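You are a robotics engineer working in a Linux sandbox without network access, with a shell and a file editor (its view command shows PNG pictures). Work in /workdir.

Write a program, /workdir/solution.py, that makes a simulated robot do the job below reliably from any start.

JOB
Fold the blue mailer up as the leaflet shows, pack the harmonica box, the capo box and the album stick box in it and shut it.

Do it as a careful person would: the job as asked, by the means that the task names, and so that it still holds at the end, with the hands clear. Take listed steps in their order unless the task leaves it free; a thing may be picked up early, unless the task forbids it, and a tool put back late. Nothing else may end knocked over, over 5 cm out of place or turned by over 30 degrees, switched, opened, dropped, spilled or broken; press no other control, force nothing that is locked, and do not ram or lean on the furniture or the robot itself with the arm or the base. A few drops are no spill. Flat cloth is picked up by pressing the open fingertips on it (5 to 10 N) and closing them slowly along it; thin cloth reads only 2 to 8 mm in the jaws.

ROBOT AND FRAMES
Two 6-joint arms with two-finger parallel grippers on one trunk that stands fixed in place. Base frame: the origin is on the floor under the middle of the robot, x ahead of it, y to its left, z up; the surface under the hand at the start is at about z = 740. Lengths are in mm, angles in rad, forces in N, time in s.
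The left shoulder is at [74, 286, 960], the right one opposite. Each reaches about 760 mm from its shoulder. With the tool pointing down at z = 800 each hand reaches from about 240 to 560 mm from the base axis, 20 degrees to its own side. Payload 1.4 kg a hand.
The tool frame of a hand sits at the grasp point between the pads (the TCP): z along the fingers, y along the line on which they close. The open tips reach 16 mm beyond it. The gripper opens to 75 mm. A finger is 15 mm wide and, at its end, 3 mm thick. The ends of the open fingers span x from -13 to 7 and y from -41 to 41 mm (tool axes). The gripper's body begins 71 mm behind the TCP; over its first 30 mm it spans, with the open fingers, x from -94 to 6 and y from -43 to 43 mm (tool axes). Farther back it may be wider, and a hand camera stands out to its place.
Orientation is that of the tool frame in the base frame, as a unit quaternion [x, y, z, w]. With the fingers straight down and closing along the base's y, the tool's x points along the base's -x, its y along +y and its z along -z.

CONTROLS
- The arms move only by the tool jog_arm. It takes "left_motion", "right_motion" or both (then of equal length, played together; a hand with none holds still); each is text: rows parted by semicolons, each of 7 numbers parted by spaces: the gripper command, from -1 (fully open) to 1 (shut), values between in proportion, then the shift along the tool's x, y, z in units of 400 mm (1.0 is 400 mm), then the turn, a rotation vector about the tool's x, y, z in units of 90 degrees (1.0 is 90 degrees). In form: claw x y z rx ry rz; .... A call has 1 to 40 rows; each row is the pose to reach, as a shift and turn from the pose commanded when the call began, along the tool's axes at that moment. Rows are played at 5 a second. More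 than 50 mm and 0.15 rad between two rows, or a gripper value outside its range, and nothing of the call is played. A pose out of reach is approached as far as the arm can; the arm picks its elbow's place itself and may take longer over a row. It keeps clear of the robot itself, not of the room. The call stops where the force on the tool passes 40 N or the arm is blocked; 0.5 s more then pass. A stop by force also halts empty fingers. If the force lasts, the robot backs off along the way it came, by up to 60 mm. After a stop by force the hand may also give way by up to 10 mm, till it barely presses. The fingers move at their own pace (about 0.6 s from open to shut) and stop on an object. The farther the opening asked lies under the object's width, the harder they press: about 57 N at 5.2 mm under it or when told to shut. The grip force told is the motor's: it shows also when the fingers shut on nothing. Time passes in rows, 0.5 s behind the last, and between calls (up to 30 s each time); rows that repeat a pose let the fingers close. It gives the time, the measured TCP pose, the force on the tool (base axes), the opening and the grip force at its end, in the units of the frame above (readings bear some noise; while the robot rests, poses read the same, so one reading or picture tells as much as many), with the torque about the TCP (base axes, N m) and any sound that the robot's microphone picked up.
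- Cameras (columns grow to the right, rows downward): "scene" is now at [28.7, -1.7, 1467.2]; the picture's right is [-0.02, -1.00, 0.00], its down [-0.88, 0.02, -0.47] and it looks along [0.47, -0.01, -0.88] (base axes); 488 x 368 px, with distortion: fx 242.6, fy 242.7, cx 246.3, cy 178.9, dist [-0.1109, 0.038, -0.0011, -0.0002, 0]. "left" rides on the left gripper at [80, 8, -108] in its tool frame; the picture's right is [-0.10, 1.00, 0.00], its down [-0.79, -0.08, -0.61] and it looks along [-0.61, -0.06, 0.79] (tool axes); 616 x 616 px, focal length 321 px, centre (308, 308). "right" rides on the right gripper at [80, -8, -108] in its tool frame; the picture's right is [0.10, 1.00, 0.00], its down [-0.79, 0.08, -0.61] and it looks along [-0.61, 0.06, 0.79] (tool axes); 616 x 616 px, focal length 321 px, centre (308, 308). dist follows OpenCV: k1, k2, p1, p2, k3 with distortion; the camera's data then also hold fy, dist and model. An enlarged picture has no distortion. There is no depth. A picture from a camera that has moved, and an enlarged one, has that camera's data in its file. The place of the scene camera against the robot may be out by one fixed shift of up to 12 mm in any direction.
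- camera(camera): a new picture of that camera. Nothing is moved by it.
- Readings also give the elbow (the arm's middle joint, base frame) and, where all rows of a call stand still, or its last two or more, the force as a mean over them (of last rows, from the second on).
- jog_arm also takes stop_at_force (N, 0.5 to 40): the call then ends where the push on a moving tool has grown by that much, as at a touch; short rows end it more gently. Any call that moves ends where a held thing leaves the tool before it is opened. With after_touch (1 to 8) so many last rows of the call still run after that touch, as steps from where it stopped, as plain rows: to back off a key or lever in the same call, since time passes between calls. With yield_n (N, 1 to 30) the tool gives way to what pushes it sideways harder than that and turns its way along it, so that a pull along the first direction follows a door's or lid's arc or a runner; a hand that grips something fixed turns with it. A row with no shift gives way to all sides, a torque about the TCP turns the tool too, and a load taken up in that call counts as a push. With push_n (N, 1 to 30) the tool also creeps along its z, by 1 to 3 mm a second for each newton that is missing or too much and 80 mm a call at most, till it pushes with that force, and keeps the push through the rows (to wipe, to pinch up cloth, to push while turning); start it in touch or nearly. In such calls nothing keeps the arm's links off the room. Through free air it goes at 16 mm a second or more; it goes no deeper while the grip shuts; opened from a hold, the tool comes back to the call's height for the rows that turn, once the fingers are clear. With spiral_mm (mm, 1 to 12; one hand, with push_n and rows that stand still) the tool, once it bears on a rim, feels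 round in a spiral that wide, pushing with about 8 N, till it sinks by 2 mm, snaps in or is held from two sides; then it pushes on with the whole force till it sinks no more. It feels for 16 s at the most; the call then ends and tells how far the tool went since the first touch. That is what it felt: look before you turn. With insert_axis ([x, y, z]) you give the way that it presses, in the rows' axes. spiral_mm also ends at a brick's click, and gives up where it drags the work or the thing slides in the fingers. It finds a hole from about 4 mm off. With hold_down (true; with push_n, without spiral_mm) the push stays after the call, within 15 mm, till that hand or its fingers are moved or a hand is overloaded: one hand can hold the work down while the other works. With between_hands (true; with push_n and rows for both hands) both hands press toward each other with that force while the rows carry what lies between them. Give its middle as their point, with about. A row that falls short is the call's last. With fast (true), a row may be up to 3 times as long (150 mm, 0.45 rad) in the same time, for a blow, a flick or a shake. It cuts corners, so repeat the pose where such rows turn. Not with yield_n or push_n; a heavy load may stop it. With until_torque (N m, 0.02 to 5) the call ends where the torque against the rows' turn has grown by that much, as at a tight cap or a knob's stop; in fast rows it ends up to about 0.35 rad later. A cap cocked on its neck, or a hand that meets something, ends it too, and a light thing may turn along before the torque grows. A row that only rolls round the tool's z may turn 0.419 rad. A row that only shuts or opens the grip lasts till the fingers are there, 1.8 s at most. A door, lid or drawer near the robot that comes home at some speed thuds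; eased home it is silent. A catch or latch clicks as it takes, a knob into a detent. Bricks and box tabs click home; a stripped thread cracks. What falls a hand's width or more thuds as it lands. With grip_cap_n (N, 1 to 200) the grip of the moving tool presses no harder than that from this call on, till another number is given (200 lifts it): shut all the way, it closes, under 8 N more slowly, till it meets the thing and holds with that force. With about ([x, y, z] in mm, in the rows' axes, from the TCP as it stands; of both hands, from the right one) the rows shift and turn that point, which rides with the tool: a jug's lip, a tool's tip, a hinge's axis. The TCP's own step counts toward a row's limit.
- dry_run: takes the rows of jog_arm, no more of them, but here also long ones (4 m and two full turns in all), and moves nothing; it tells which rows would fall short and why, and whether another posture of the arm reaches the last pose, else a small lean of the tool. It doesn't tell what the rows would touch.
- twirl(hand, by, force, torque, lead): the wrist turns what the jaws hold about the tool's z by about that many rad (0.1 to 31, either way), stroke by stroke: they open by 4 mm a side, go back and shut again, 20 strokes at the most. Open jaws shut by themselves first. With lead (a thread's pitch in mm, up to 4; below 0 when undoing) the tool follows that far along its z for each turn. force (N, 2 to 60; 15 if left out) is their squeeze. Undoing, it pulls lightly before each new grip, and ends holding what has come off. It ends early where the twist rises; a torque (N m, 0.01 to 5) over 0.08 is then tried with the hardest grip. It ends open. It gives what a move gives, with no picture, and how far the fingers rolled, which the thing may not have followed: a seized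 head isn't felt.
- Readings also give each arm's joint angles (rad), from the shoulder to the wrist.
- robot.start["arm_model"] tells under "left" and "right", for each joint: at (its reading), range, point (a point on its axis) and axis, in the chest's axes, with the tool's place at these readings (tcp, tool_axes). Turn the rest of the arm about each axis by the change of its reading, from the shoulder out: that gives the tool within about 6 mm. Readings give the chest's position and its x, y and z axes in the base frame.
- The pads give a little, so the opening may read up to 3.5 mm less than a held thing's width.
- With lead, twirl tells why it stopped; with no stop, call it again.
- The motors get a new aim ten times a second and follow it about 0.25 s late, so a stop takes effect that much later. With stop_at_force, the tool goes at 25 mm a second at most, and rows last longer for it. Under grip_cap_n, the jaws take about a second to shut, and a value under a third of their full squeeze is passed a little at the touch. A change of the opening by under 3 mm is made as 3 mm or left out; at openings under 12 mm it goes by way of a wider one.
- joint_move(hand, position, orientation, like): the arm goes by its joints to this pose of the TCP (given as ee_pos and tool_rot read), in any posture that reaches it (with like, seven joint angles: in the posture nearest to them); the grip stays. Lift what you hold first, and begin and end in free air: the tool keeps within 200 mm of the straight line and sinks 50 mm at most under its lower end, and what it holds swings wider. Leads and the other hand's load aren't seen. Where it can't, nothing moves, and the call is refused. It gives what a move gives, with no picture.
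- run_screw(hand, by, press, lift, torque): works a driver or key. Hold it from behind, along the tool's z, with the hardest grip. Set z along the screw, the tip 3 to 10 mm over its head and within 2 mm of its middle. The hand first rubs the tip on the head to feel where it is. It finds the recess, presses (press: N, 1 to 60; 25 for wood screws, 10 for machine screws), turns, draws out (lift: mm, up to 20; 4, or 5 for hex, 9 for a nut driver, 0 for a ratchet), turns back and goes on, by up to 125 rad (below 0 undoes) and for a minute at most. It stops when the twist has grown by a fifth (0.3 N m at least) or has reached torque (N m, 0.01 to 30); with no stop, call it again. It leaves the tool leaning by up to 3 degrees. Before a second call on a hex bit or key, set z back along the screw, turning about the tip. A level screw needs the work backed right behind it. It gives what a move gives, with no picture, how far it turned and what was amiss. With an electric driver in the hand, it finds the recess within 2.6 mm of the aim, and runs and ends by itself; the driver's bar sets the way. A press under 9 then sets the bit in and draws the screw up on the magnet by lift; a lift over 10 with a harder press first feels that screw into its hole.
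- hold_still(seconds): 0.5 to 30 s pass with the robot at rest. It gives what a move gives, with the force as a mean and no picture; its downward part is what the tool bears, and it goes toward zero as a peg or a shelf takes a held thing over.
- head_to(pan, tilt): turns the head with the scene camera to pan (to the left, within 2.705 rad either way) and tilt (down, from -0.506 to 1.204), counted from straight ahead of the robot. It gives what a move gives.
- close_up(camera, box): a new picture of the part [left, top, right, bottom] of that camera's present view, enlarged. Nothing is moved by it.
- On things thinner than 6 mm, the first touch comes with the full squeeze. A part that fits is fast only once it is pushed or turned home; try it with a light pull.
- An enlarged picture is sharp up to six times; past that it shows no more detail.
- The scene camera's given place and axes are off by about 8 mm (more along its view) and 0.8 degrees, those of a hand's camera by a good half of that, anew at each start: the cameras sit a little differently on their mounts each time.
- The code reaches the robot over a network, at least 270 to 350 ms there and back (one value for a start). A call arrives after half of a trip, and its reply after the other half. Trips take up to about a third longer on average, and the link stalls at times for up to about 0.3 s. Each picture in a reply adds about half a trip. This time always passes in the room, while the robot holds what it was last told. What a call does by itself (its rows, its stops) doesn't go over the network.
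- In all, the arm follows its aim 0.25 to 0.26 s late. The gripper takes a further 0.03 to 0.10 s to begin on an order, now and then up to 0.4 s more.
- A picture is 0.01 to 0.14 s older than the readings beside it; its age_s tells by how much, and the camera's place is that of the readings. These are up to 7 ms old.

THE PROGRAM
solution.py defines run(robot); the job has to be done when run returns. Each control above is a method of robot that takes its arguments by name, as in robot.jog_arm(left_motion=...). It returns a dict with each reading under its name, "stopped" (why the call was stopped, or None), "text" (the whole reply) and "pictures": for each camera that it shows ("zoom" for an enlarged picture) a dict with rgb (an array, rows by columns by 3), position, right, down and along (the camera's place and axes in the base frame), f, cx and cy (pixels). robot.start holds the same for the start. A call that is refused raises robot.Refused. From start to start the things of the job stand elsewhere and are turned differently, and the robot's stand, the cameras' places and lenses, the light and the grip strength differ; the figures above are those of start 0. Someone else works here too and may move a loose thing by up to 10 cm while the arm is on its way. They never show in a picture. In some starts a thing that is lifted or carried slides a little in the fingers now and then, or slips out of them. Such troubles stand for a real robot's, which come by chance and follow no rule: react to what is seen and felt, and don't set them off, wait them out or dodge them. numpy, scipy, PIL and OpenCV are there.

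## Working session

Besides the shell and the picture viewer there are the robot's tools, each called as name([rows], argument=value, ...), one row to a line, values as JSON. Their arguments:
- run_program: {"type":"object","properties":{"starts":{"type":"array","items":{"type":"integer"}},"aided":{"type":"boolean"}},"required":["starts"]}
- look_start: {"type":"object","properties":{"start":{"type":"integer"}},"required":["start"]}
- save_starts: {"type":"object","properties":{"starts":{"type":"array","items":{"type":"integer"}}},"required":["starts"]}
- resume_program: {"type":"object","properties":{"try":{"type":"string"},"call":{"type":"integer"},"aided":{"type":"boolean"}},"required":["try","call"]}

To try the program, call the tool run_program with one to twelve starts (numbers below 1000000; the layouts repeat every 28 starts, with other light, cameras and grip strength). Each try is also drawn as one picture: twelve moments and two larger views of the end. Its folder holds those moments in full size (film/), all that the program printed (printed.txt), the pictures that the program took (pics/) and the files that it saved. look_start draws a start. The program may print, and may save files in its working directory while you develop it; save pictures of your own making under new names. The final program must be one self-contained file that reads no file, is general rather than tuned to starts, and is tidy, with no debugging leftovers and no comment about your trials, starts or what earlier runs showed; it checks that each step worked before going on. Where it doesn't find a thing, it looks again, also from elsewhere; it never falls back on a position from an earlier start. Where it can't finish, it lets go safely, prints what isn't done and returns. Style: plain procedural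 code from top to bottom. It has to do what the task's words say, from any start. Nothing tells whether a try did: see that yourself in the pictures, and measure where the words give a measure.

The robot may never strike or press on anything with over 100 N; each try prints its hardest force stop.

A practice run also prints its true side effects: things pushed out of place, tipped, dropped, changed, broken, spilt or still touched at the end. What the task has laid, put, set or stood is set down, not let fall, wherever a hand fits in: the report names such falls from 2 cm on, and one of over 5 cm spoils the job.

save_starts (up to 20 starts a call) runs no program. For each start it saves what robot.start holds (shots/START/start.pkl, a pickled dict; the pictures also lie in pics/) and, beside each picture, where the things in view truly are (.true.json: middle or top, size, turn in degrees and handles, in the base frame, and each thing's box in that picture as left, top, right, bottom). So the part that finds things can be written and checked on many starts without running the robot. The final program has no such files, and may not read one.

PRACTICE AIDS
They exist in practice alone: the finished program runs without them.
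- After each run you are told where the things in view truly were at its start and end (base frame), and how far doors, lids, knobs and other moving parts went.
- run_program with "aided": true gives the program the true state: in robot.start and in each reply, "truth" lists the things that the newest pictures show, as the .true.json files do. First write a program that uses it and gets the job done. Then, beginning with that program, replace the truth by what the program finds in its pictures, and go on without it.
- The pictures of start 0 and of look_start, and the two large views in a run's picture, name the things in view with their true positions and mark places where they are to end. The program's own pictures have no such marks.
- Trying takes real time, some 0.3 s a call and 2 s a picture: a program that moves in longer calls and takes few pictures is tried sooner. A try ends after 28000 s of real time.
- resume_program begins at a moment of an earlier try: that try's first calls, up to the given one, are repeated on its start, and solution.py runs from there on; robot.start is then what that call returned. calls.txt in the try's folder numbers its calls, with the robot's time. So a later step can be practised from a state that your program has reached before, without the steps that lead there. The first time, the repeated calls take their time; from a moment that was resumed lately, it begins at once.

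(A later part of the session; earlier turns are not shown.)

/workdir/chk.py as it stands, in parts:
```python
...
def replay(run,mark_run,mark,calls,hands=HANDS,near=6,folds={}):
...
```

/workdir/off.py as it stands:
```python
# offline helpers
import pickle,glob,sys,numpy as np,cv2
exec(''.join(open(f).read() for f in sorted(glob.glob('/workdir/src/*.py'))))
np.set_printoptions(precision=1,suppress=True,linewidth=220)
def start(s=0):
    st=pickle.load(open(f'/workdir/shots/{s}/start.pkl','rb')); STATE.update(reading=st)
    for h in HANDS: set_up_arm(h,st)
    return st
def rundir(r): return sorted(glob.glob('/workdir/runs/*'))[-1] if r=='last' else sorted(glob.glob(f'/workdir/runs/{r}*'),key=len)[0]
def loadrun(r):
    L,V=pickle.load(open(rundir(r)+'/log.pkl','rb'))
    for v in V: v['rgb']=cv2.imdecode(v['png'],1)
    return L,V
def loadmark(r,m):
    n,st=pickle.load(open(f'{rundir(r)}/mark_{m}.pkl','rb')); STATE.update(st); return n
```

resume_program(try="053_start0", call=48, aided=true)

```text
start 0: the program ran to its end; ended at 928 s after 347 calls; force stops 1, the hardest at 42 N; side effects: band mailer on the floor; kids tee on the floor; merch bin was pushed out of place; kids tee was pushed out of place; picture: runs/055_start0/film.png
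truly, at the start (base frame, mm): blue mailer middle [405.0, 129.0, 741.0], turned -77.0 degrees; harmonica box middle [435.0, -346.0, 756.0], turned 162.0 degrees; blue mailer inside top [409.0, 130.0, 743.0], turned -77.0 degrees; capo box middle [457.0, -277.0, 756.0], turned 162.0 degrees; album stick box middle [479.0, -209.0, 756.0], turned 162.0 degrees; blue mailer front wall middle [312.0, 107.0, 741.0], turned to 0.0 degrees (shut 90.0, open 0.0); blue mailer right front ear middle [342.0, -15.0, 741.0], turned to -0.0 degrees (shut 90.0, open 0.0); order board middle [457.0, -277.0, 744.0], turned 162.0 degrees; blue mailer right inner wall middle [455.0, -84.0, 741.0], turned to 0.0 degrees (shut 90.0, open 0.0); blue mailer right wall top middle [446.0, -46.0, 741.0], turned to 0.0 degrees (shut 90.0, open 0.0); blue mailer left front ear middle [284.0, 231.0, 741.0], turned to -0.0 degrees (shut 90.0, open 0.0); blue mailer right outer wall middle [437.0, -7.0, 741.0], turned to -0.0 degrees (shut 90.0, open 0.0); blue mailer left outer wall middle [373.0, 265.0, 741.0], turned to -0.0 degrees (shut 90.0, open 0.0); blue mailer back wall middle [498.0, 151.0, 741.0], turned to -0.0 degrees (shut 90.0, open 0.0); blue mailer right back ear middle [525.0, 28.0, 741.0], turned to 0.0 degrees (shut 90.0, open 0.0); blue mailer left wall top middle [364.0, 304.0, 741.0], turned to 0.0 degrees (shut 90.0, open 0.0)
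truly, at the end (base frame, mm): blue mailer middle [102.0, -486.0, 16.0], turned -156.0 degrees; harmonica box middle [434.0, -347.0, 756.0], turned 161.0 degrees; blue mailer inside top [104.0, -490.0, 18.0], turned -156.0 degrees; capo box middle [441.0, -296.0, 756.0], turned 144.0 degrees; album stick box middle [468.0, -254.0, 756.0], turned 132.0 degrees; order board middle [457.0, -278.0, 744.0], turned 162.0 degrees; purple mini plug middle [542.0, 607.0, 754.0], turned 90.0 degrees; red mini plug middle [542.0, 639.0, 754.0], turned 90.0 degrees; green mini plug middle [542.0, 671.0, 754.0], turned 90.0 degrees
truly, parts that move: blue mailer front wall turns from 90 (shut) to 0 (open) degrees: 0 at the start, -0.2 to 142.2 on the way, 49 at the end; blue mailer right front ear turns from 90 (shut) to 0 (open) degrees: -0 at the start, -14.9 to 2.5 on the way, -0.1 at the end; blue mailer right inner wall turns from 90 (shut) to 0 (open) degrees: 0 at the start, 0 to 49.3 on the way, 22.5 at the end; blue mailer right wall top turns from 90 (shut) to 0 (open) degrees: 0 at the start, -2.1 to 1.1 on the way, 1.1 at the end; blue mailer left front ear turns from 90 (shut) to 0 (open) degrees: -0 at the start, -14.9 to 147.1 on the way, 87.1 at the end; blue mailer right outer wall turns from 90 (shut) to 0 (open) degrees: -0 at the start, -0 to 3.7 on the way, 0.5 at the end; blue mailer left outer wall turns from 90 (shut) to 0 (open) degrees: -0 at the start, -0 to 2.5 on the way, 0.5 at the end; blue mailer back wall turns from 90 (shut) to 0 (open) degrees: -0 at the start, -0 to 146.3 on the way, 71.2 at the end
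)
    ~~~~^^^^^
  File "solution.py", line 1541, in step
    hold_for(hand, lambda poses: spare_for_ears(poses, hand), WORK_AT[hand])
    ~~~~~~~~^^^^^^^^^^^^^^^^^^^^^^^^^^^^^^^^^^^^^^^^^^^^^^^^^^^^^^^^^^^^^^^^
  File "solution.py", line 1360, in hold_for
    take_hold(hand)
    ~~~~~~~~~^^^^^^
  File "solution.py", line 1683, in g
    r=f(*a,**k); m=STATE.pop('miss',0)
  File "solution.py", line 1329, in take_hold
    look()
    ~~~~^^
  File "solution.py", line 906, in look
    raise Trouble("the mailer is not seen as it should be")
<run_path>.Trouble: the mailer is not seen as it should be
```

```bash
cd /workdir && cat runs/055_start0/out.txt | cut -c1-230
```

```text
[50] look q=0.2 (396,128,13) err [ 0.4  0.1 -0. ] lid=-0-0
[50] == slide_flat [400. 125. -80.] t=123
[60]   end slide_flat   
[62] look q=0.3 (398,127,12) err [0.2 0.4 0.1] lid=-0-0
[62] == loosen front 1.0 t=148
[74]   end loosen -0.5  
[75] look q=0.2 (398,127,13) err [0.2 0.3 0.1] lid=-0-0
[75] == loosen front -0.5 t=182
[86]   end loosen -2.0  
[87] look q=0.2 (398,127,13) err [0.1 0.2 0.1] front=0+2 lid=-0-0
[87] == loosen front -2.0 t=218
[99]   end loosen -3.5   | off [0 3 1] tilt 0
[100] look q=0.2 (401,127,13) err [-0.1 -0.6 -0.4] lid=-0-0 front=0+2
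[100] == loosen front -3.5 t=252
[110]   end loosen -0.5  
[111] look q=0.2 (400,127,13) err [ 0.  -0.  -0.4] lid=-0-0 front=-0+2
[111] == loosen front -0.5 t=281
[124]   end loosen -0.5  
[125] look q=0.2 (400,127,13) err [-0.1 -0.1 -0.4] front=14-1 lid=-0-0
[125] == loosen left inner 1.0 t=320
[138]   end loosen 0.7  liw=16 | off [-2  0  0] tilt 0
[139] look q=0.2 (399,129,13) err [-0.2  0.2 -0.5] front=14-0 lid=0-0 li=16-1
[139] == loosen left wing 1.0 t=357
[149]   end loosen -0.5  liw=16
[150] look q=0.2 (400,129,13) err [-0.3 -0.6 -0.6] front=14-0 lid=0-0 li=16-1
[150] == loosen left wing -0.5 t=386
[162]   end loosen -2.0  liw=16
[163] look q=0.2 (400,129,13) err [-0.5 -0.6  0.2] front=14-0 lid=0-0 li=16-1
[163] == loosen left wing -2.0 t=418
[173]   end loosen -3.5  liw=16
[174] look q=0.2 (401,129,12) err [ 0.1 -0.5 -0.1] front=14-0 lid=0-0 li=16-2
[174] == loosen left wing -3.5 t=447
[187]   end loosen -3.5  liw=16 llw=16
[188] look q=0.2 (401,129,12) err [ 0.2 -0.3  0. ] front=14+0 lid=0-0 li=16-1 lw=16+2
[188] == loosen right inner 1.0 t=484
[197]   end loosen -0.5  liw=16 llw=16
[198] look q=0.2 (401,130,13) err [-0.5  0.2  0.2] front=14+0 lid=0+0 li=16-0 lw=16+3
[198] == loosen right inner -0.5 t=512
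[210]   end loosen -0.2  liw=16 llw=16
[211] look q=0.2 (402,129,13) err [-0.3 -0.2  0.2] front=14+0 lid=0-0 li=16-0 lw=16+3 ri=16-3
[211] MARK bent
[211] == lift_back_wall 92 t=549
[234] look q=0.2 (408,129,9) err [0. 0. 0.] front=14-0 back=23-1 lid=6-3 li=16-1 lw=25+4 ri=16-3
[247]   end lift_back_wall   fw=14 liw=16 llw=28 | off [ 1  2 -2] tilt 0
[248] look q=0.1 (411,128,8) err [1.1 0.4 0.3] front=14-1 back=46-2 lid=1+1 li=16-3 lw=28+1 ri=16-6
[248] == carry_by_side [420. 155. -80.] t=627
[256] == carry left [420. 155. -80.] t=644
[261]   end carry   bw=43 fw=15 liw=32 llw=28 lwt=4 | off [ 1 -2 -1] tilt 0
[264]   end carry_by_side   fw=15 liw=22 llw=28 | off [ 1 -2 -1] tilt 0
[265] look q=0.0 (420,153,9) err [ 1.7 -0.  -0. ] front=15-2 back=43-1 lid=-0+1 li=22-2 lw=28+3 ri=16-6
[265] == raise_back_wall 150 t=657
[291]   end raise_back_wall   bw=86 fw=15 lbe=-10 liw=21 llw=28
[292] look q=0.2 (419,154,9) err [-0.2  0.4 -0.2] front=15-0 back=86-3 lid=2+4 li=21-1 lw=28+2 ri=17-2
[292] == raise_front_wall 140 t=721
[295]   >> the left forearm leant on something, up to 8 N
[296]   >> the left forearm leant on something, up to 20 N
[296]   >> stopped in row 4 (left hand): the arm was blocked; the commanded pose is now the measured one
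[296]   >> STOP stopped in row 4 (left hand): the arm was blocked; the commanded pose is now the measured one
[302]   >> stopped in row 6 (right hand): the force on the tool passed its limit at 42 N (the readings are from after the stop); the commanded pose is now the measured one
[302]   >> STOP stopped in row 6 (right hand): the force on the tool passed its limit at 42 N (the readings are from after the stop); the commanded pose is now the measured one
[321]   end raise_front_wall   bw=73 fw=84 lbe=-10 liw=21 llw=28 | off [1 3 2] tilt 0
[322] look q=0.1 (424,154,11) err [ 2.2  0.7 -0.7] front=84-3 back=73-1 lid=0+1 li=21-5 lw=28+1 ri=17-6
[322] MARK walls
[322] == take_hold right t=788
[323] look q=0.1 (424,154,11) err [ 2.2  0.6 -0.7] front=84-3 back=73-1 lid=0+1 li=21-5 lw=28+1 ri=17-6
[336]   end take_hold   bw=74 fw=90 rbe=-10 riw=17 | off [1 6 1] tilt 0
[337] look q=0.2 (433,155,11) err [ 2.8  0.5 -0.5] front=90-3 back=74-2 lid=0+2 li=21-4 lw=28+0 ri=17-6
[337] == carry right [430.  95. -90.] t=814
[342]   end carry   bw=73 fw=90 rbe=-10 riw=17 | off [ 3 -7  0] tilt 1
[344] look q=0.1 (426,94,-0) err [ 2.3 -0.4  0.2] front=91-3 back=74-2 lid=-0+4 li=21-5 lw=28+1 ri=17-10
[344] == fold_ear left back 140 t=826
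[364]   end fold_ear   bw=69 fw=92 lbe=85 rbe=-10 riw=17 | off [ 1 -3  0] tilt 0
[365] look q=0.1 (425,94,-0) err [2.6 0.7 0.1] front=92-3 back=69-3 lid=-0+4 lbe=85+2 li=21-3 lw=28+1 ri=17-12
[366] look q=0.1 (425,94,-1) err [ 2.8 -0.3  0.1] front=92-3 back=69-3 lid=-0+4 lbe=85+2 li=21-4 lw=28+1 ri=17-14
[366] == fold_ear left front 140 t=865
[386]   end fold_ear   bw=69 fw=92 lbe=85 lfe=88 rbe=-10 riw=17 | off [ 0 -3  0] tilt 0
[387] look q=0.1 (425,94,-0) err [ 2.5 -0.2  0.1] front=92-2 back=69-3 lid=-0+4 lfe=88+3 lbe=85+2 li=21-3 lw=28+1
[387] MARK lears
[388]   >> heard: thud
[390]   >> heard: thud
[392] == take_hold left t=924
[393] look q=27.6 (440,100,-2) err [342.7 589.1  63.9] front=49+20 back=71+24 lid=-0+16 lfe=87+9 lbe=84+26 li=21-55 lw=28-14
[394] look q=22.7 (568,-33,37) err [470.5 456.4 102.5] front=49+22 back=71+26 lid=-0+12 lfe=87+8 lbe=84+1 li=21+34 lw=28+20
[395] look q=22.7 (568,-33,37) err [470.5 456.4 102.5] front=49+22 back=71+26 lid=-0+12 lfe=87+8 lbe=84+1 li=21+34 lw=28+20
[395] Traceback (most recent call last):
  File "solution.py", line 1623, in run
    experiment()
    ~~~~~~~~~~^^
  File "solution.py", line 1693, in experiment
    f(); STATE['stage']=k+1; mark(name)
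    ~^^
  File "solution.py", line 1689, in <lambda>
    STEPS=[('cal',lambda:(survey(),true_mailer())),('bent',give_first_bends),('walls',fold_walls),('lears',lambda:fold_ears('left')),('rears',lambda:fold_ears('right')),('rside',lambda:lock_side('right')),('lside',lambda:lock_side
                                                                                                                                                     ~~~~~~~~~^^^^^^^^^
  File "solution.py", line 1544, in fold_ears
    overbent(f"{hand} {end} ear", 140, 79, step, 150)
    ~~~~~~~~^^^^^^^^^^^^^^^^^^^^^^^^^^^^^^^^^^^^^^^^^
  File "solution.py", line 1508, in overbent
    step(top)
    ~~~~^^^^^
  File "solution.py", line 1541, in step
    hold_for(hand, lambda poses: spare_for_ears(poses, hand), WORK_AT[hand])
    ~~~~~~~~^^^^^^^^^^^^^^^^^^^^^^^^^^^^^^^^^^^^^^^^^^^^^^^^^^^^^^^^^^^^^^^^
  File "solution.py", line 1360, in hold_for
    take_hold(hand)
    ~~~~~~~~~^^^^^^
  File "solution.py", line 1683, in g
    r=f(*a,**k); m=STATE.pop('miss',0)
  File "solution.py", line 1329, in take_hold
    look()
    ~~~~^^
  File "solution.py", line 906, in look
    raise Trouble("the mailer is not seen as it should be")
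<run_path>.Trouble: the mailer is not seen as it should be
```

View /workdir/runs/055_start0/film.png

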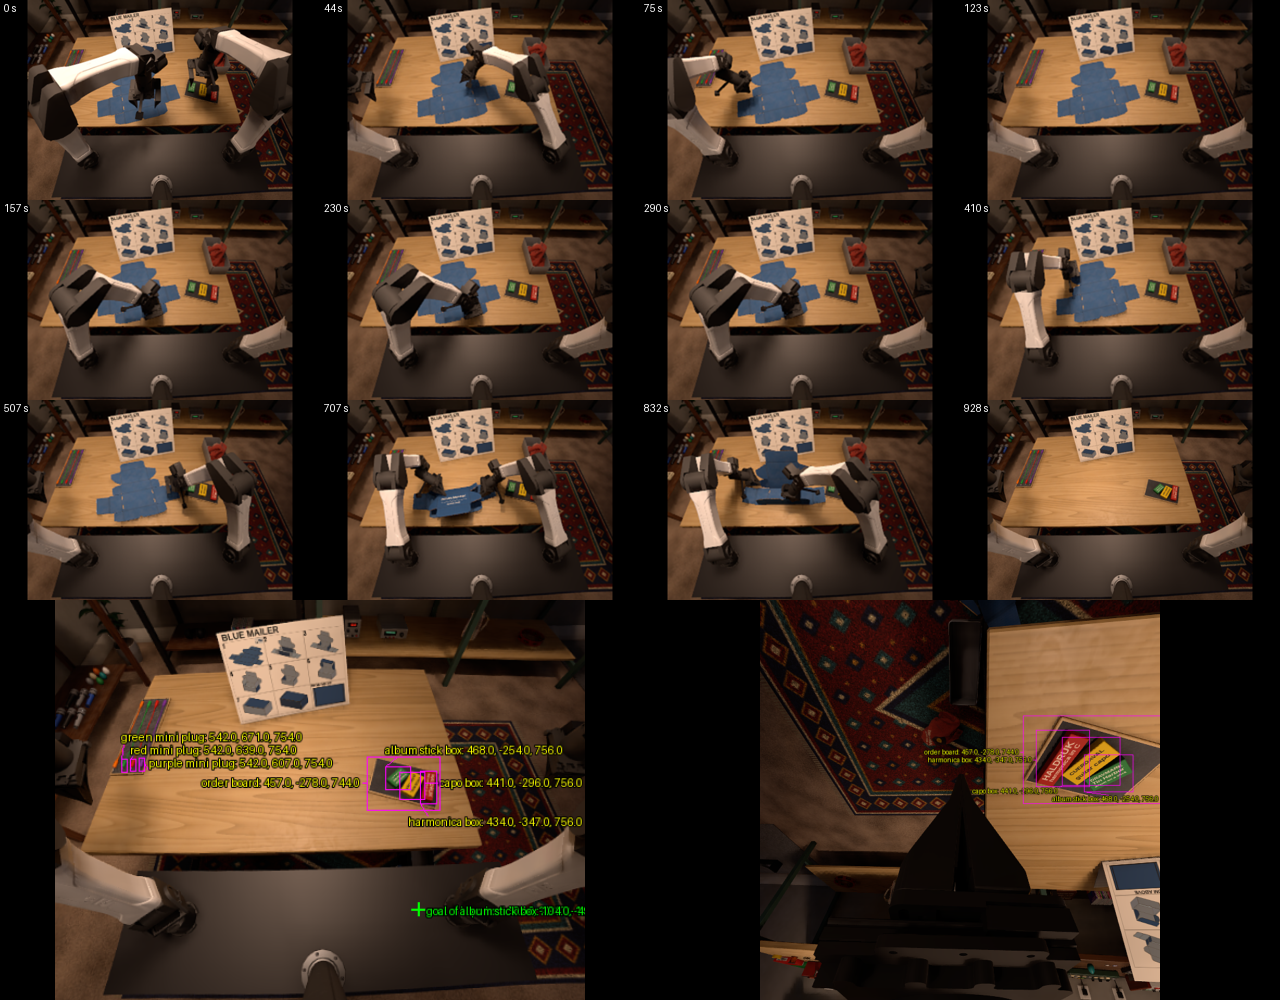

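```bash
cd /workdir && cat tl.py; python3 tl.py 055 62 125 l 053 cal | cut -c1-200
```

```text
# timeline: tl.py run a b [hands] [markrun mark]
from chk import *
run,a,b=sys.argv[1],int(sys.argv[2]),int(sys.argv[3]); hands=[h for h in HANDS if h[0] in (sys.argv[4] if len(sys.argv)>4 else 'lr')]
start(0); L,V=loadrun(run)
if len(sys.argv)>5: loadmark(sys.argv[5],sys.argv[6])
else: loadmark(run,os.path.basename(sorted(glob.glob(rundir(run)+'/mark_*'),key=os.path.getmtime)[0])[5:-4]) if (os:=__import__('os')) else 0
t0,m0=STATE['true0']; folds={}; last={}; mm=None
for n,name,A,tr,m,*more in L:
    T={t['name']:t for t in tr or []}
    for k,t in T.items():
        if 'now' in t and k[12:] in NAMES: folds[NAMES[k[12:]]]=t['now']
    if 'blue mailer' in T:
        q=T['blue mailer']; x=np.array([*q['centre'][:2],q['yaw']]); d=turn(UP,m0[2]-t0[2])[:2,:2]@(x[:2]-t0[:2]); mm=np.r_[m0[:2]+d,m0[2]+x[2]-t0[2]]; tilt=q['tilt']
    if a<=n<=b and name not in ('camera','close_up'):
        STATE['mailer']=m; s=f'{n} off {np.r_[loc([*mm[:2],0])[:2],mm[2]-m[2]].round().astype(int)}{" t%d"%tilt if tilt else ""} '; STATE['mailer']=mm
        for h in hands:
            q,sent,goal,op=A[h]; p,R=true_chain(h,q)[:2]; pg,Rg=true_chain(h,goal)[:2]
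            if np.abs(q-PARKED).max()<0.1: continue
            tips=[loc(p+R@(TIP+[0,f*op/2,0])) for f in ((1,-1) if op>4 else (0,))]
            s+=f'| {h[0]} '+' '.join('(%.0f %.0f %.1f)'%tuple(t) for t in tips)+' op%.0f lack'%op+'(%.0f %.0f %.0f) '%tuple((pg+Rg@TIP-p-R@TIP)@turn(UP,mm[2]))
            if more: s+='F(%.0f %.0f %.0f) '%tuple(more[0][h]@turn(UP,mm[2]))
        s+=' '.join(f"{''.join(w[0] for w in k.split()) if ' ' in k else k}={v:.0f}" for k,v in folds.items() if abs(v-last.get(k,0))>1.5)
        last.update({k:v for k,v in folds.items() if abs(v-last.get(k,0))>1.5}); print(s)
    elif n<a: last=dict(folds)
63 off [0 0 0] | l (47 -64 59.8) (47 -139 56.3) op75 lack(3 4 3) F(1 -1 2) 
64 off [0 0 0] | l (49 -64 18.8) (48 -139 14.8) op75 lack(1 4 4) F(0 -0 1) 
65 off [0 0 0] | l (51 -59 23.1) (51 -134 17.9) op75 lack(-1 -1 0) F(0 -0 -1) 
66 off [0 0 0] | l (47 -59 11.4) (48 -134 6.4) op75 lack(2 -1 -0) F(-0 0 1) 
67 off [0 0 0] | l (49 -58 11.0) (50 -133 6.2) op75 lack(0 -2 -0) F(-1 -1 1) 
68 off [0 0 0] | l (50 -58 11.4) (50 -133 6.6) op75 lack(-0 -2 -0) F(1 1 -1) 
69 off [0 0 0] | l (51 -59 12.8) (52 -134 7.8) op75 lack(-2 -1 -2) F(1 1 -1) 
70 off [0 0 0] | l (47 -65 2.6) (47 -139 0.5) op74 lack(3 5 -1) F(-3 5 26) 
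71 off [ 0 -1  0] | l (47 -76 1.1) (47 -137 -0.1) op61 lack(3 10 0) F(-2 1 27) 
72 off [0 0 0] | l (51 -68 6.4) (51 -143 4.0) op75 lack(-1 8 -5) F(-3 -4 13) 
73 off [0 0 0] | l (63 -58 68.8) (62 -132 63.3) op75 lack(-13 -2 -6) F(0 -1 0) 
74 off [0 0 0] 
76 off [0 0 0] | l (46 -63 60.1) (46 -138 56.6) op75 lack(4 5 2) F(0 0 1) 
77 off [0 0 0] | l (48 -63 20.1) (47 -138 16.0) op75 lack(2 4 3) F(0 -0 1) 
78 off [0 0 0] | l (51 -57 24.0) (51 -132 18.8) op75 lack(-1 -2 -1) F(0 0 -1) 
79 off [0 0 0] | l (51 -57 11.2) (51 -132 6.3) op75 lack(-1 -1 -0) F(0 0 1) 
80 off [0 0 0] | l (47 -64 1.6) (48 -139 0.2) op75 lack(3 5 -0) F(-2 3 26) 
81 off [0 0 0] | l (47 -73 0.3) (47 -137 -0.8) op65 lack(2 9 1) F(-2 -1 27) 
82 off [ 0 -1  0] | l (49 -66 4.3) (49 -118 23.4) op55 lack(1 -1 1) F(-0 -0 20) 
83 off [ 0 -1  0] | l (48 -70 2.8) (47 -126 4.0) op56 lack(3 3 -1) F(-0 1 19) 
84 off [0 0 0] | l (49 -64 6.2) (49 -138 7.6) op74 lack(1 5 -4) F(-1 -2 4) 
85 off [0 0 0] | l (60 -52 71.9) (61 -127 70.1) op75 lack(-11 -7 -8) F(-0 -1 -0) 
86 off [0 0 0] 
88 off [0 0 0] | l (47 -62 60.0) (47 -137 56.4) op75 lack(3 5 2) F(-0 0 0) 
89 off [0 0 0] | l (49 -61 19.5) (48 -136 15.3) op75 lack(2 4 3) F(0 -0 1) 
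90 off [0 0 0] | l (52 -57 22.5) (52 -132 17.9) op75 lack(-2 -0 0) F(0 -0 -2) 
91 off [0 0 0] | l (49 -57 9.8) (49 -132 5.3) op75 lack(1 0 1) F(0 -0 1) 
92 off [0 0 0] | l (49 -56 10.9) (49 -131 6.1) op75 lack(1 -1 0) F(-1 -1 0) 
93 off [0 0 0] | l (48 -57 10.0) (48 -132 5.5) op75 lack(2 0 1) F(-1 -1 0) 
94 off [0 0 0] | l (50 -57 11.1) (50 -131 6.3) op75 lack(-0 -0 -0) F(-1 -1 1) 
95 off [0 1 1] | l (46 -63 3.1) (46 -137 0.8) op74 lack(2 3 -1) F(-2 4 25) 
96 off [0 1 1] | l (47 -73 2.3) (46 -135 0.9) op62 lack(2 8 -1) F(-2 -0 27) 
97 off [0 2 1] | l (50 -67 6.5) (49 -142 4.1) op75 lack(-1 7 -5) F(-3 -3 12) 
98 off [0 3 1] | l (58 -57 70.5) (56 -132 63.9) op75 lack(-8 -4 -7) F(0 0 -0) 
99 off [0 3 1] 
101 off [-1  0  0] | l (46 -61 59.0) (46 -136 55.6) op75 lack(4 4 3) F(1 -1 1) 
102 off [-1  0  0] | l (49 -60 19.7) (48 -135 15.9) op75 lack(1 4 3) F(0 0 1) 
103 off [-1  0  0] | l (53 -54 25.1) (52 -129 19.8) op75 lack(-3 -3 -2) F(1 0 -1) 
104 off [-1  0  0] | l (51 -56 23.8) (50 -130 18.6) op75 lack(-1 -1 -1) F(2 1 -1) 
105 off [-1  0  0] | l (50 -56 11.7) (50 -131 7.0) op75 lack(0 -0 -1) F(0 -0 1) 
106 off [-1  0  0] | l (44 -63 1.6) (46 -138 1.1) op74 lack(5 7 -1) F(-3 4 27) 
107 off [-1  0  0] | l (46 -78 1.4) (47 -134 2.0) op56 lack(3 12 -1) F(-2 2 27) 
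108 off [ 0 -1  0] | l (49 -56 8.8) (51 -130 6.6) op75 lack(-1 0 -7) F(-3 1 13) 
109 off [ 0 -1  0] | l (56 -51 67.5) (57 -125 62.4) op75 lack(-7 -5 -4) F(1 0 -1) 
110 off [ 0 -1  0] 
112 off [0 0 0] | l (45 -64 60.5) (45 -139 56.9) op75 lack(4 5 2) F(0 -0 0) 
113 off [0 0 0] | l (48 -63 19.7) (47 -138 15.6) op75 lack(2 4 3) F(0 0 1) 
114 off [0 0 0] | l (50 -58 23.1) (50 -132 17.9) op75 lack(-1 -2 0) F(0 -0 -1) 
115 off [0 0 0] | l (48 -58 11.0) (48 -133 6.1) op75 lack(2 -1 0) F(1 0 1) 
116 off [0 0 0] | l (50 -58 11.3) (49 -133 6.4) op75 lack(-0 -1 -0) F(0 -0 1) 
117 off [0 0 0] | l (47 -64 1.7) (47 -139 0.2) op75 lack(3 5 -0) F(-3 4 27) 
118 off [0 0 0] | l (48 -69 1.5) (47 -139 0.3) op70 lack(2 7 -0) F(-2 1 27) 
119 off [0 0 0] | l (48 -62 4.4) (48 -127 27.9) op69 lack(1 0 -1) F(-1 -2 22) front=21
120 off [0 0 0] | l (49 -59 3.8) (49 -110 50.2) op69 lack(1 -3 -0) F(-1 -1 21) front=44
121 off [0 0 0] | l (48 -63 4.3) (48 -131 19.3) op69 lack(1 1 -2) F(0 1 18) front=14
122 off [0 0 0] | l (49 -61 7.3) (49 -134 23.8) op75 lack(0 2 -5) F(-0 -0 3) 
123 off [0 0 0] | l (59 -53 67.6) (58 -127 81.8) op75 lack(-9 -6 -5) F(-0 -0 -0) 
124 off [0 0 0] 
```

```bash
cd /workdir && python3 tl.py 055 125 211 lr 053 cal | cut -c1-200 | awk '{ if ($0 ~ /\|/) print }' | grep -v " 5[0-9]\.[0-9])\| 6[0-9]\.[0-9])\| 7[0-9]\.[0-9])\| 1[5-9]\.[0-9]) op7\| 2[0-9]\.[0-9]) op7"
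```

```text
128 off [0 0 0] | l (-256 1 6.5) (-182 0 11.4) op74 lack(-2 1 -0) F(-0 -0 1) 
129 off [0 0 0] | l (-257 4 6.9) (-183 4 11.3) op74 lack(-0 -3 -0) F(0 2 -1) 
130 off [0 0 0] | l (-258 1 6.9) (-184 0 11.4) op74 lack(1 1 -0) F(0 2 -1) 
131 off [0 0 0] | l (-260 1 -0.0) (-186 0 2.4) op74 lack(3 1 -1) F(4 1 23) 
132 off [-2  0  0] | l (-256 1 -0.5) (-189 1 1.8) op67 lack(5 1 0) F(2 1 23) 
133 off [-2  0  0] | l (-249 2 25.8) (-186 1 3.3) op67 lack(2 1 -0) F(-1 -1 21) li=22
135 off [-2  0  0] | l (-251 1 21.1) (-187 1 3.2) op67 lack(2 1 -1) F(1 2 17) li=19
136 off [-2  0  0] | l (-258 1 25.2) (-186 1 4.8) op75 lack(5 1 -3) F(-0 1 2) li=15 lt=-2
144 off [0 0 0] | l (-159 199 6.2) (-89 199 10.9) op71 lack(-0 -0 0) F(0 -0 1) 
145 off [0 0 0] | l (-161 196 -1.0) (-90 196 1.1) op70 lack(2 3 1) F(2 -2 19) 
146 off [-2  1  0] | l (-156 196 -0.5) (-101 197 1.5) op54 lack(6 2 0) F(-0 -3 21) 
147 off [0 1 0] | l (-166 198 2.5) (-95 198 5.2) op71 lack(7 -0 -3) F(-1 -4 9) 
154 off [0 0 1] | l (-157 195 5.7) (-86 195 10.1) op71 lack(0 4 1) F(-0 -2 1) 
155 off [0 0 1] | l (-157 201 8.6) (-86 200 12.9) op71 lack(0 -2 -2) F(-0 -2 1) 
156 off [0 0 1] | l (-156 204 9.5) (-85 203 14.2) op71 lack(-1 -5 -3) F(0 -0 1) 
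157 off [0 0 1] | l (-157 200 8.2) (-86 200 12.6) op71 lack(0 -1 -2) F(-0 -0 1) 
158 off [0 0 1] | l (-159 196 -1.3) (-89 195 0.9) op71 lack(3 3 1) F(2 -3 20) 
159 off [-1  1  1] | l (-154 196 -1.3) (-101 196 0.7) op53 lack(7 3 1) F(-0 -3 20) 
160 off [0 1 0] | l (-169 194 2.2) (-99 196 4.8) op70 lack(9 0 -3) F(-2 -4 10) 
168 off [0 1 0] | l (-158 197 6.2) (-87 197 10.8) op70 lack(-0 -0 0) F(0 -0 1) 
169 off [0 1 0] | l (-159 195 -0.4) (-89 195 1.9) op70 lack(1 1 0) F(2 -2 19) 
170 off [0 1 0] | l (-157 195 -0.9) (-102 196 1.1) op54 lack(7 1 1) F(-0 -3 20) 
171 off [0 0 0] | l (-168 197 1.8) (-97 199 4.5) op71 lack(9 -1 -2) F(-2 -5 9) 
178 off [-1  0  0] | l (-155 198 9.6) (-84 198 14.5) op71 lack(-0 0 -3) F(0 0 1) 
179 off [-1  0  0] | l (-155 198 5.8) (-84 197 10.5) op71 lack(-1 1 1) F(-0 -3 1) 
180 off [-1  0  0] | l (-158 196 -0.9) (-87 194 1.3) op71 lack(3 3 1) F(2 -5 19) 
181 off [-1  0  0] | l (-157 195 -1.9) (-96 195 0.3) op61 lack(6 3 2) F(-0 -5 20) 
182 off [-1  0  0] | l (-149 195 22.5) (-93 195 1.3) op60 lack(3 3 1) F(-1 -3 20) lw=23
183 off [-1  0  0] | l (-132 197 43.7) (-92 196 0.3) op59 lack(2 2 3) F(-0 -2 21) lw=50
184 off [-1  0  0] | l (-152 195 18.0) (-95 194 1.5) op59 lack(4 4 1) F(1 1 14) lw=18
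185 off [-1  0  0] | l (-160 199 26.3) (-92 200 6.7) op71 lack(7 -1 -6) F(-0 0 1) lw=16
190 off [0 0 0] | r (182 -4 17.9) (257 -3 13.6) op75 lack(1 4 5) F(0 0 0) 
192 off [0 0 0] | r (184 1 11.7) (259 1 6.9) op75 lack(-1 -1 -1) F(-0 -0 1) 
193 off [0 0 0] | r (185 -2 5.9) (259 -2 3.3) op74 lack(-2 2 -4) F(-3 -4 22) 
194 off [ 2 -1  0] | r (196 0 6.5) (254 -0 4.3) op58 lack(-7 1 -5) F(1 -4 24) 
195 off [-1  1  0] | r (192 2 8.3) (267 1 5.1) op75 lack(-8 -2 -6) F(1 -5 11) 
200 off [0 0 0] | r (180 -4 17.0) (255 -3 12.5) op75 lack(1 4 6) F(-0 0 0) 
202 off [0 0 0] | r (181 1 12.3) (256 1 7.4) op75 lack(-0 -1 -1) F(-0 0 1) 
203 off [0 0 0] | r (183 -3 6.5) (258 -2 4.0) op74 lack(-2 3 -5) F(-3 -5 24) 
204 off [1 0 0] | r (187 -2 6.4) (256 -2 4.2) op69 lack(-4 2 -5) F(-1 -5 24) 
205 off [1 0 0] | r (187 -4 5.9) (249 -3 29.5) op67 lack(-3 4 -3) F(1 -4 25) ri=23
207 off [1 0 0] | r (187 -3 6.0) (250 -3 24.7) op66 lack(-2 4 -4) F(-1 -1 18) ri=19
```

```bash
cd /workdir && python3 tl.py 055 292 322 lr 053 cal | cut -c1-220; cat chk.py
```

```text
293 off [0 0 0] | l (-112 -42 128.4) op0 lack(1 2 2) F(0 0 0) 
294 off [0 0 0] | l (-40 -3 97.8) op0 lack(-0 3 2) F(-0 -2 0) 
295 off [0 0 0] | l (-32 44 81.9) op0 lack(-8 -27 -19) F(1 -1 1) back=80
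296 off [0 0 0] | l (-33 43 53.5) op0 lack(-7 -26 -31) F(1 1 5) back=74
297 off [0 0 0] | l (-37 27 18.9) op0 lack(-3 -10 -8) F(-0 0 1) 
298 off [0 0 0] | l (-39 22 14.4) op0 lack(-2 -5 -4) F(-0 -0 1) 
299 off [0 0 0] | l (-40 18 10.8) op0 lack(-0 -1 -0) F(-0 0 1) 
300 off [0 0 0] | l (-44 13 2.3) op0 lack(3 4 0) F(-1 -1 26) 
301 off [0 0 0] | l (-44 13 1.7) op0 lack(4 4 1) F(-1 -1 26) | r (72 -143 95.7) (72 -99 102.8) op45 lack(-0 4 5) F(-0 -0 1) 
302 off [0 0 0] | l (-42 16 6.3) op0 lack(2 1 -3) F(-1 -1 26) | r (65 -153 7.1) (69 -112 26.0) op45 lack(-13 12 2) F(4 -3 13) 
303 off [0 0 0] | l (-44 11 1.1) op0 lack(4 6 2) F(-1 -0 25) | r (65 -154 6.3) (68 -113 24.9) op45 lack(-1 -0 0) F(1 0 1) 
304 off [0 0 0] | l (-44 11 0.8) op0 lack(4 6 2) F(-0 -1 26) | r (63 -152 6.7) (66 -111 25.0) op45 lack(-11 30 1) F(11 -16 24) 
305 off [0 0 0] | l (-44 12 1.5) op0 lack(4 5 1) F(-1 -0 25) | r (51 -125 21.0) (56 -85 41.6) op45 lack(1 6 -5) F(1 -3 -0) front=20
306 off [0 0 0] | l (-44 12 1.5) op0 lack(4 5 1) F(-1 -0 26) | r (50 -123 22.4) (55 -83 42.9) op45 lack(2 10 5) F(2 -5 -1) front=21
307 off [0 0 0] | l (-44 12 1.6) op0 lack(3 5 1) F(-2 -1 26) | r (47 -106 36.6) (52 -67 58.1) op45 lack(4 1 0) F(0 -3 -2) front=41
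308 off [0 0 0] | l (-44 12 1.6) op0 lack(3 5 1) F(-1 -2 26) | r (48 -89 49.0) (53 -50 71.2) op45 lack(4 -7 -4) F(-1 -3 -3) front=58
309 off [0 0 0] | l (-44 12 1.6) op0 lack(3 5 1) F(-1 -1 26) | r (49 -83 52.1) (55 -46 76.6) op45 lack(2 -3 -1) F(-3 -1 -3) front=61
310 off [0 0 0] | l (-44 11 0.8) op0 lack(4 6 2) F(-2 -1 27) | r (51 -79 49.1) (55 -46 73.9) op42 lack(0 3 6) F(-1 -4 2) front=63
311 off [1 1 1] | l (-44 12 0.9) op0 lack(4 5 2) F(-0 -1 26) | r (52 -73 47.2) (55 -45 71.3) op37 lack(-1 6 10) F(-0 -5 1) front=70
312 off [1 2 1] | l (-44 11 0.9) op0 lack(3 5 2) F(-0 -1 27) | r (52 -57 50.2) (56 -34 74.4) op33 lack(-2 0 6) F(-1 -4 1) front=92
313 off [1 3 1] | l (-44 10 0.9) op0 lack(3 5 2) F(-0 -1 25) | r (56 -42 53.1) (59 -25 75.9) op28 lack(-6 -4 0) F(0 -4 2) front=111
314 off [1 3 1] | l (-44 10 0.9) op0 lack(3 5 2) F(-1 0 26) | r (55 -32 48.5) (57 -16 71.4) op28 lack(-4 -3 0) F(1 -5 3) front=124
315 off [1 3 1] | l (-44 10 0.9) op0 lack(3 5 2) F(-1 -1 25) | r (54 -25 41.7) (57 -9 64.6) op28 lack(-4 -1 0) F(3 -6 4) lfe=-2 rfe=-2 front=136
316 off [1 3 1] | l (-44 10 0.9) op0 lack(3 5 2) F(-1 -2 25) | r (54 -22 38.9) (56 -6 61.8) op28 lack(-3 1 -2) F(4 -9 7) lfe=-9 rfe=-9 front=140
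317 off [1 3 1] | l (-44 10 0.9) op0 lack(3 5 2) F(-2 -1 26) | r (54 -21 37.6) (57 -5 60.5) op28 lack(-3 0 -1) F(4 -9 7) lfe=-13 rfe=-13
318 off [1 3 1] | l (-44 10 1.0) op0 lack(4 4 2) F(-1 -1 26) | r (54 -21 37.0) (56 -5 60.0) op28 lack(-3 -0 -0) F(4 -9 7) lfe=-15 rfe=-15 front=142
319 off [1 3 1] | l (-44 10 1.0) op0 lack(3 5 2) F(-1 -1 26) | r (218 -84 92.9) op0 lack(-1 -3 7) F(0 -2 0) lfe=-0 rfe=-0 front=84
320 off [1 3 2] | l (-176 -46 124.9) op0 lack(3 9 5) F(-0 1 -0) | r (217 -88 93.0) op0 lack(-1 -3 7) F(0 -1 0) 
321 off [1 3 2] 
# offline geometry checker
from off import *
from scipy.spatial import cKDTree
def _poly_pts(poly,st):
    poly=np.array(poly,np.float32); lo,hi=poly.min(0),poly.max(0); out=[]
    for a,b in zip(poly,np.roll(poly,-1,0)):
        n=max(1,int(np.linalg.norm(b-a)/st)); out+=[a+(b-a)*i/n for i in range(n)]
    for x in np.arange(lo[0]+st/2,hi[0],st):
        for y in np.arange(lo[1]+st/2,hi[1],st):
            if cv2.pointPolygonTest(poly,(float(x),float(y)),True)>st/3: out.append((x,y))
    return np.array(out)
def _box(lo,hi,st=9):
    g=[np.linspace(a,b,max(2,int((b-a)/st)+2)) for a,b in zip(lo,hi)]
    P=np.array(np.meshgrid(*g)).reshape(3,-1).T
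    return P[((P==lo)|(P==hi)).any(1)]
FP=_poly_pts([(7,16),(-5,16),(-50,-37),(-75,-52),(-75,-62),(7,-62)],5)
FT=np.interp(-FP[:,1],[-16,14,62],[2.2,8,26])
BODY=_box((-98,-50,-95),(7,50,-62))
CAM=np.vstack([_box((-20,-7,-135),(85,7,-122)),_box((74,-15,-142),(108,15,-108))])
def gripper(hand,g):
    f=[np.column_stack([FP[:,0],s*(g/2+t*FT),FP[:,1]]) for s in (1,-1) for t in (0,1)]
    cam=CAM+[0,8 if hand=='left' else -8,0]*(CAM[:,:1]>70)
    P=np.vstack(f+[BODY,cam]); n=len(FP)
    tag=np.array(['fing']*4*n+['body']*len(BODY)+['cam']*len(CAM),dtype='U6'); tag[:4*n][np.tile(FP[:,1]>-2,4)]='tip'
    return P,tag
def arm_cloud(hand,q,g,true=True):
    p,R,J,A=(true_chain if true else chain)(hand,q)
    P,tag=gripper(hand,g); P=p+P@R.T; r=np.zeros(len(P))
    S=[]
    def cap(a,b,rad,name):
        for s in np.linspace(0,1,max(2,int(np.linalg.norm(b-a)/12))): S.append((*(a+(b-a)*s),rad,name))
    w=p+R@[-44.1,0,-166.3]
    cap(p+R@[-44.1,0,-110],w,31,'mot')
    o=-SIDE_OF[hand]*A[4]; cap(w,w+o*68,30,'j5')
    for a in range(0,360,45): S.append((*(w+o*90+22*turn(A[4],a)@A[3]),8,'j5'))
    cap(w,J[3],26,'j5')
    cap(J[3]-A[3]*14,J[3]+A[3]*14,33,'j4')
    # forearm: 245 along, 60 across
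    e=J[3]-J[2]; a=np.arctan2(60,245); ax=spin(A[3]*a)@unit(e); ax2=spin(-A[3]*a)@unit(e)
    up=J[3]-245*(ax if ax[2]<ax2[2] else ax2)
    cap(up,J[3],30,'fore'); cap(J[2],up,45,'elb'); cap(J[1],J[2],33,'upper')
    P=np.vstack([P,[s[:3] for s in S]]); r=np.r_[r,[s[3] for s in S]]; tag=np.r_[tag,[s[4] for s in S]]
    return P,r,tag
def arm_arm(a,b):
    from scipy.spatial.distance import cdist
    d=cdist(a[0][::1],b[0][::1])-a[1][:,None]-b[1][None]; i,j=np.unravel_index(d.argmin(),d.shape)
    return d[i,j],a[2][i],b[2][j]
def arm_plate(a,x=165,z=866):
    d=np.hypot(np.maximum(a[0][:,0]-x,0),np.maximum(np.abs(a[0][:,2]-z+10)-10,0))-a[1]; d[a[2]=='upper']=999
    return d.min(),a[2][d.argmin()]
def panel_dist(P,name,folds):
    o=folded(name,[[0,0,0],[1,0,0],[0,1,0],[0,0,1]],folds); L=(P-o[0])@(o[1:]-o[0]).T
    poly=np.array(PANELS[name][3],float); a,b=poly,np.roll(poly,-1,0); e=b-a
    w=L[:,None,:2]-a; t=np.clip((w*e).sum(2)/(e*e).sum(1),0,1); d=np.linalg.norm(w-t[...,None]*e,axis=2).min(1)
    ins=(e[:,0]*w[...,1]-e[:,1]*w[...,0]>=0).all(1)
    return np.hypot(np.where(ins,0,d),L[:,2])-1.4
def loc(p):
    x,y,yaw=STATE['mailer']; return (np.asarray(p,float)-[x,y,TABLE])@turn(UP,yaw)
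def arm_card(c,folds,touch=()):
    P=loc(c[0]); best=(999,'','')
    for n in PANELS:
        d=panel_dist(P,n,folds)-c[1]
        flat=abs(folded(n,np.c_[np.array(PANELS[n][3]),np.zeros(len(PANELS[n][3]))],folds)[:,2]).max()<2
        if n in touch or flat: d[(c[2]=='tip')|(c[2]=='fing')]=999
        if d.min()<best[0]: best=(d.min(),str(c[2][d.argmin()]),n)
    d=P[:,2]-c[1]; d[c[2]=='tip']=999; d[(c[2]=='fing')]+=3
    if d.min()<best[0]: best=(d.min(),str(c[2][d.argmin()]),'table')
    return best
def setm(x,y,psi): STATE['mailer']=np.array([x,y,psi-90.])
def T(u,v,z,zd,yd,g=0,f=0,F=(0,0,0)):
    R=axes(heading(zd),heading(yd)); return (place([u,v,z])-R@(TIP+[0,f*(g/2+1),0]),R,g,heading(F))
def jmargin(h,q):
    r=STATE[h]['range']; m=np.minimum(q-r[:,0],r[:,1]-q); m[2]=min(m[2],q[2]-0.25); return m.min(),int(m.argmin())+1
def check(h,way,other=None,q=None):
    # way: list of (waypoint, folds, touch)
    out=dict(miss=0,jm=(9,0),card=(999,),plate=(999,),arm=(999,))
    for k,(w,folds,touch) in enumerate(way):
        q,m=solve(h,w[0],w[1],q); c=arm_cloud(h,q,w[2])
        out['miss']=max(out['miss'],m); out['jm']=min(out['jm'],jmargin(h,q)+(k,))
        out['card']=min(out['card'],arm_card(c,folds,touch)+(k,)); out['plate']=min(out['plate'],arm_plate(c)+(k,))
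        if other is not None: out['arm']=min(out['arm'],arm_arm(c,other)+(k,))
    return out
def fmt(o):
    f=lambda t:' '.join('%.2g'%x if isinstance(x,float) and abs(x)<3 else '%.0f'%x if isinstance(x,float) else str(x) for x in t)
    return f"miss {o['miss']:.0f} | jm {f(o['jm'])} | card {f(o['card'])} | plate {f(o['plate'])}"+(f" | arm {f(o['arm'])}" if o['arm'][0]<999 else '')
def tool(az,tilt,roll):
    z=np.array([cos(az)*sin(tilt),sin(az)*sin(tilt),-cos(tilt)]); y=np.array([-sin(az),cos(az),0])
    return z,turn(z,roll)@y
def W(p,o,g=0,f=0): return T(*p,*tool(*o),g,f)
def score(o): return min(o['card'][0],o['plate'][0]-10,o['arm'][0]-10,o['jm'][0]*150-o['miss']*3)
def cloud(h,w): return arm_cloud(h,solve(h,w[0],w[1])[0],w[2])
NAMES={'front wall':'front','back wall':'back','lid':'lid','tuck flap':'flap','lid flap':'flap'}
for _s in ('left','right'):
    NAMES.update({f'{_s} front ear':f'{_s} front ear',f'{_s} back ear':f'{_s} back ear',f'{_s} outer wall':f'{_s} outer',f'{_s} wall top':f'{_s} top',f'{_s} inner wall':f'{_s} inner',f'{_s} lid wing':f'{_s} wing'})
def replay(run,mark_run,mark,calls,hands=HANDS,near=6,folds={}):
    L,V=loadrun(run); loadmark(mark_run,mark); t0,m0=STATE["true0"]; folds=dict(folds)
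    for n,name,a,tr,m,*_ in L:
        T={t['name']:t for t in tr or []}
        for k,t in T.items():
            if 'now' in t and k[12:] in NAMES: folds[NAMES[k[12:]]]=t['now']
        if 'blue mailer' in T:
            b=T['blue mailer']; mm=np.array([*b['centre'][:2],b['yaw']]); d=turn(UP,m0[2]-t0[2])[:2,:2]@(mm[:2]-t0[:2]); STATE['mailer']=np.r_[m0[:2]+d,m0[2]+mm[2]-t0[2]]
        if n in calls:
            print(n,{k:v for k,v in folds.items() if abs(v)>2})
            C={h:arm_cloud(h,a[h][0],a[h][3]) for h in HANDS}
            for h in hands:
                c=C[h]; P=loc(c[0]); p,R=true_chain(h,a[h][0])[:2]
                print('  ',h,'tips',[loc(p+R@(TIP+[0,f*(a[h][3]/2+1),0])) for f in (1,-1)],'z',(R[:,2]@turn(UP,STATE['mailer'][2])).round(2)*100,'lag',((a[h][1]-a[h][0])*1000).round())
                for nme in PANELS:
                    d=panel_dist(P,nme,folds)-c[1]
                    if d.min()<near: i=d.argmin(); print('      ',nme,'%.1f'%d[i],c[2][i],P[i],'tool',(c[0][i]-p)@R)
            print('   arms',arm_arm(C['left'],C['right']))
```

```bash
cd /workdir && cat off.py; cat > tmp/r1.py <<'E'
import sys; sys.path.insert(0,'/workdir')
from chk import *
start(0)
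replay('055','053','cal',[294,295,296,297,300],['left'],near=25)
E
python3 tmp/r1.py; ls runs/055_start0/film runs/055_start0/pics | head -70
```

```text
# offline helpers
import pickle,glob,sys,numpy as np,cv2
exec(''.join(open(f).read() for f in sorted(glob.glob('/workdir/src/*.py'))))
np.set_printoptions(precision=1,suppress=True,linewidth=220)
def start(s=0):
    st=pickle.load(open(f'/workdir/shots/{s}/start.pkl','rb')); STATE.update(reading=st)
    for h in HANDS: set_up_arm(h,st)
    return st
def rundir(r): return sorted(glob.glob('/workdir/runs/*'))[-1] if r=='last' else sorted(glob.glob(f'/workdir/runs/{r}*'),key=len)[0]
def loadrun(r):
    L,V=pickle.load(open(rundir(r)+'/log.pkl','rb'))
    for v in V: v['rgb']=cv2.imdecode(v['png'],1)
    return L,V
def loadmark(r,m):
    n,st=pickle.load(open(f'{rundir(r)}/mark_{m}.pkl','rb')); STATE.update(st); return n
294 {'left inner': 21.2, 'left back ear': -10.0, 'left wing': 27.8, 'right inner': 16.8, 'right back ear': -10.0, 'front': 14.6, 'back': 86.1}
   left tips [array([-40.1,  -2.1,  97.8]), array([-40.1,  -4.1,  97.8])] z [ 46.  -1. -89.] lag [  0.  19. -21. -16.   9.  19.]
       lid 18.3 body [-80.6  48.  163.8] tool [  7.  50. -62.]
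       flap 9.0 j5 [-62.4  61.8 292.3] tool [ -68.5   63.5 -167.5]
       left wing 18.0 body [-92.1  48.3 185.8] tool [  7.   50.  -86.8]
   arms (np.float64(519.0300059085619), np.str_('body'), np.str_('upper'))
295 {'left inner': 21.2, 'left back ear': -10.0, 'left wing': 27.8, 'right inner': 16.8, 'right back ear': -10.0, 'front': 14.6, 'back': 80.5}
   left tips [array([-32.1,  44.6,  82. ]), array([-32.1,  42.6,  81.8])] z [ 49.   9. -87.] lag [-11.  48.  12.  41. -11. -13.]
       back 24.3 tip [-37.3  46.1  79.2] tool [ 7.   2.2 16. ]
       lid -1.3 body [-76.   84.8 170.3] tool [ -1.8  50.  -78.5]
       flap 0.7 j5 [-61.7  86.8 281.5] tool [ -68.4   63.5 -167.7]
       left wing 1.2 body [-91.8  83.7 180.3] tool [  7.  50. -95.]
   arms (np.float64(537.1344513033549), np.str_('elb'), np.str_('elb'))
296 {'left inner': 21.2, 'left back ear': -10.0, 'left wing': 27.8, 'right inner': 16.8, 'right back ear': -10.0, 'front': 14.6, 'back': 73.7}
   left tips [array([-33.3,  43.7,  53.6]), array([-33.3,  41.8,  53.4])] z [ 49.   8. -87.] lag [-8. 79. 51. -9. -9. -8.]
       lid 6.2 body [-76.6  86.4 123. ] tool [  7.  50. -62.]
       flap 1.2 j5 [-69.7 116.7 243.7] tool [ -56.4   91.7 -160.9]
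       left wing 10.2 cam [-157.6   59.1  127.7] tool [  74.   23. -108.]
   arms (np.float64(538.7547351417629), np.str_('elb'), np.str_('elb'))
297 {'left inner': 21.2, 'left back ear': -10.0, 'left wing': 27.8, 'right inner': 16.8, 'right back ear': -10.0, 'front': 14.6, 'back': 73.3}
   left tips [array([-37.5,  28.2,  18.9]), array([-37.5,  26.2,  18.8])] z [ 48.   3. -88.] lag [  7.  35.  25.  -3. -13.  11.]
       floor 13.1 tip [-42.8  25.2  15.9] tool [ 7.  -2.2 16. ]
       back 14.4 body [-79.8  75.2  86.2] tool [  7.  50. -62.]
       lid 7.5 body [-79.8  75.2  86.2] tool [  7.  50. -62.]
       flap -3.3 j5 [-71.4 112.8 204.7] tool [ -56.3   91.7 -160.9]
       left wing 12.5 body [-83.8  74.9  93.4] tool [  7.   50.  -70.3]
   arms (np.float64(540.5162221429421), np.str_('elb'), np.str_('elb'))
300 {'left inner': 21.2, 'left back ear': -10.0, 'left wing': 27.8, 'right inner': 16.8, 'right back ear': -10.0, 'front': 14.6, 'back': 73.2}
   left tips [array([-43.9,  14.4,   2.3]), array([-43.9,  12.4,   2.3])] z [ 46.  -1. -89.] lag [  8. 143.  88.  29.  81.   5.]
       floor -0.5 tip [-43.9  15.6   2.3] tool [ 1.   2.2 16. ]
       back 13.1 body [-85.   64.1  68.4] tool [  7.  50. -62.]
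       lid -2.1 j5 [-73.2 107.2 184.8] tool [ -56.9   91.6 -160.6]
       flap -2.8 j5 [-73.2 107.2 184.8] tool [ -56.9   91.6 -160.6]
       left back ear 18.7 body [-88.7  64.2  75.7] tool [  7.   50.  -70.2]
       left wing 13.0 j5 [-73.2 107.2 184.8] tool [ -56.9   91.6 -160.6]
   arms (np.float64(541.389783501845), np.str_('elb'), np.str_('elb'))
runs/055_start0/film:
00_0s.png
01_44s.png
02_75s.png
03_123s.png
04_157s.png
05_230s.png
06_290s.png
07_410s.png
08_507s.png
09_707s.png
10_832s.png
11_928s.png

runs/055_start0/pics:
067_zoom.json
067_zoom.png
082_zoom.json
082_zoom.png
098_zoom.json
098_zoom.png
113_zoom.json
113_zoom.png
128_zoom.json
128_zoom.png
141_zoom.json
141_zoom.png
157_zoom.json
157_zoom.png
173_zoom.json
173_zoom.png
186_zoom.json
186_zoom.png
200_zoom.json
200_zoom.png
212_zoom.json
212_zoom.png
228_zoom.json
228_zoom.png
239_zoom.json
239_zoom.png
253_zoom.json
253_zoom.png
277_zoom.json
277_zoom.png
292_zoom.json
292_zoom.png
310_zoom.json
310_zoom.png
339_zoom.json
339_zoom.png
371_zoom.json
371_zoom.png
372_zoom.json
372_zoom.png
386_zoom.json
386_zoom.png
393_zoom.json
393_zoom.png
415_zoom.json
415_zoom.png
416_zoom.json
416_zoom.png
438_zoom.json
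438_zoom.png
445_zoom.json
445_zoom.png
446_zoom.json
446_zoom.png
447_zoom.json
```

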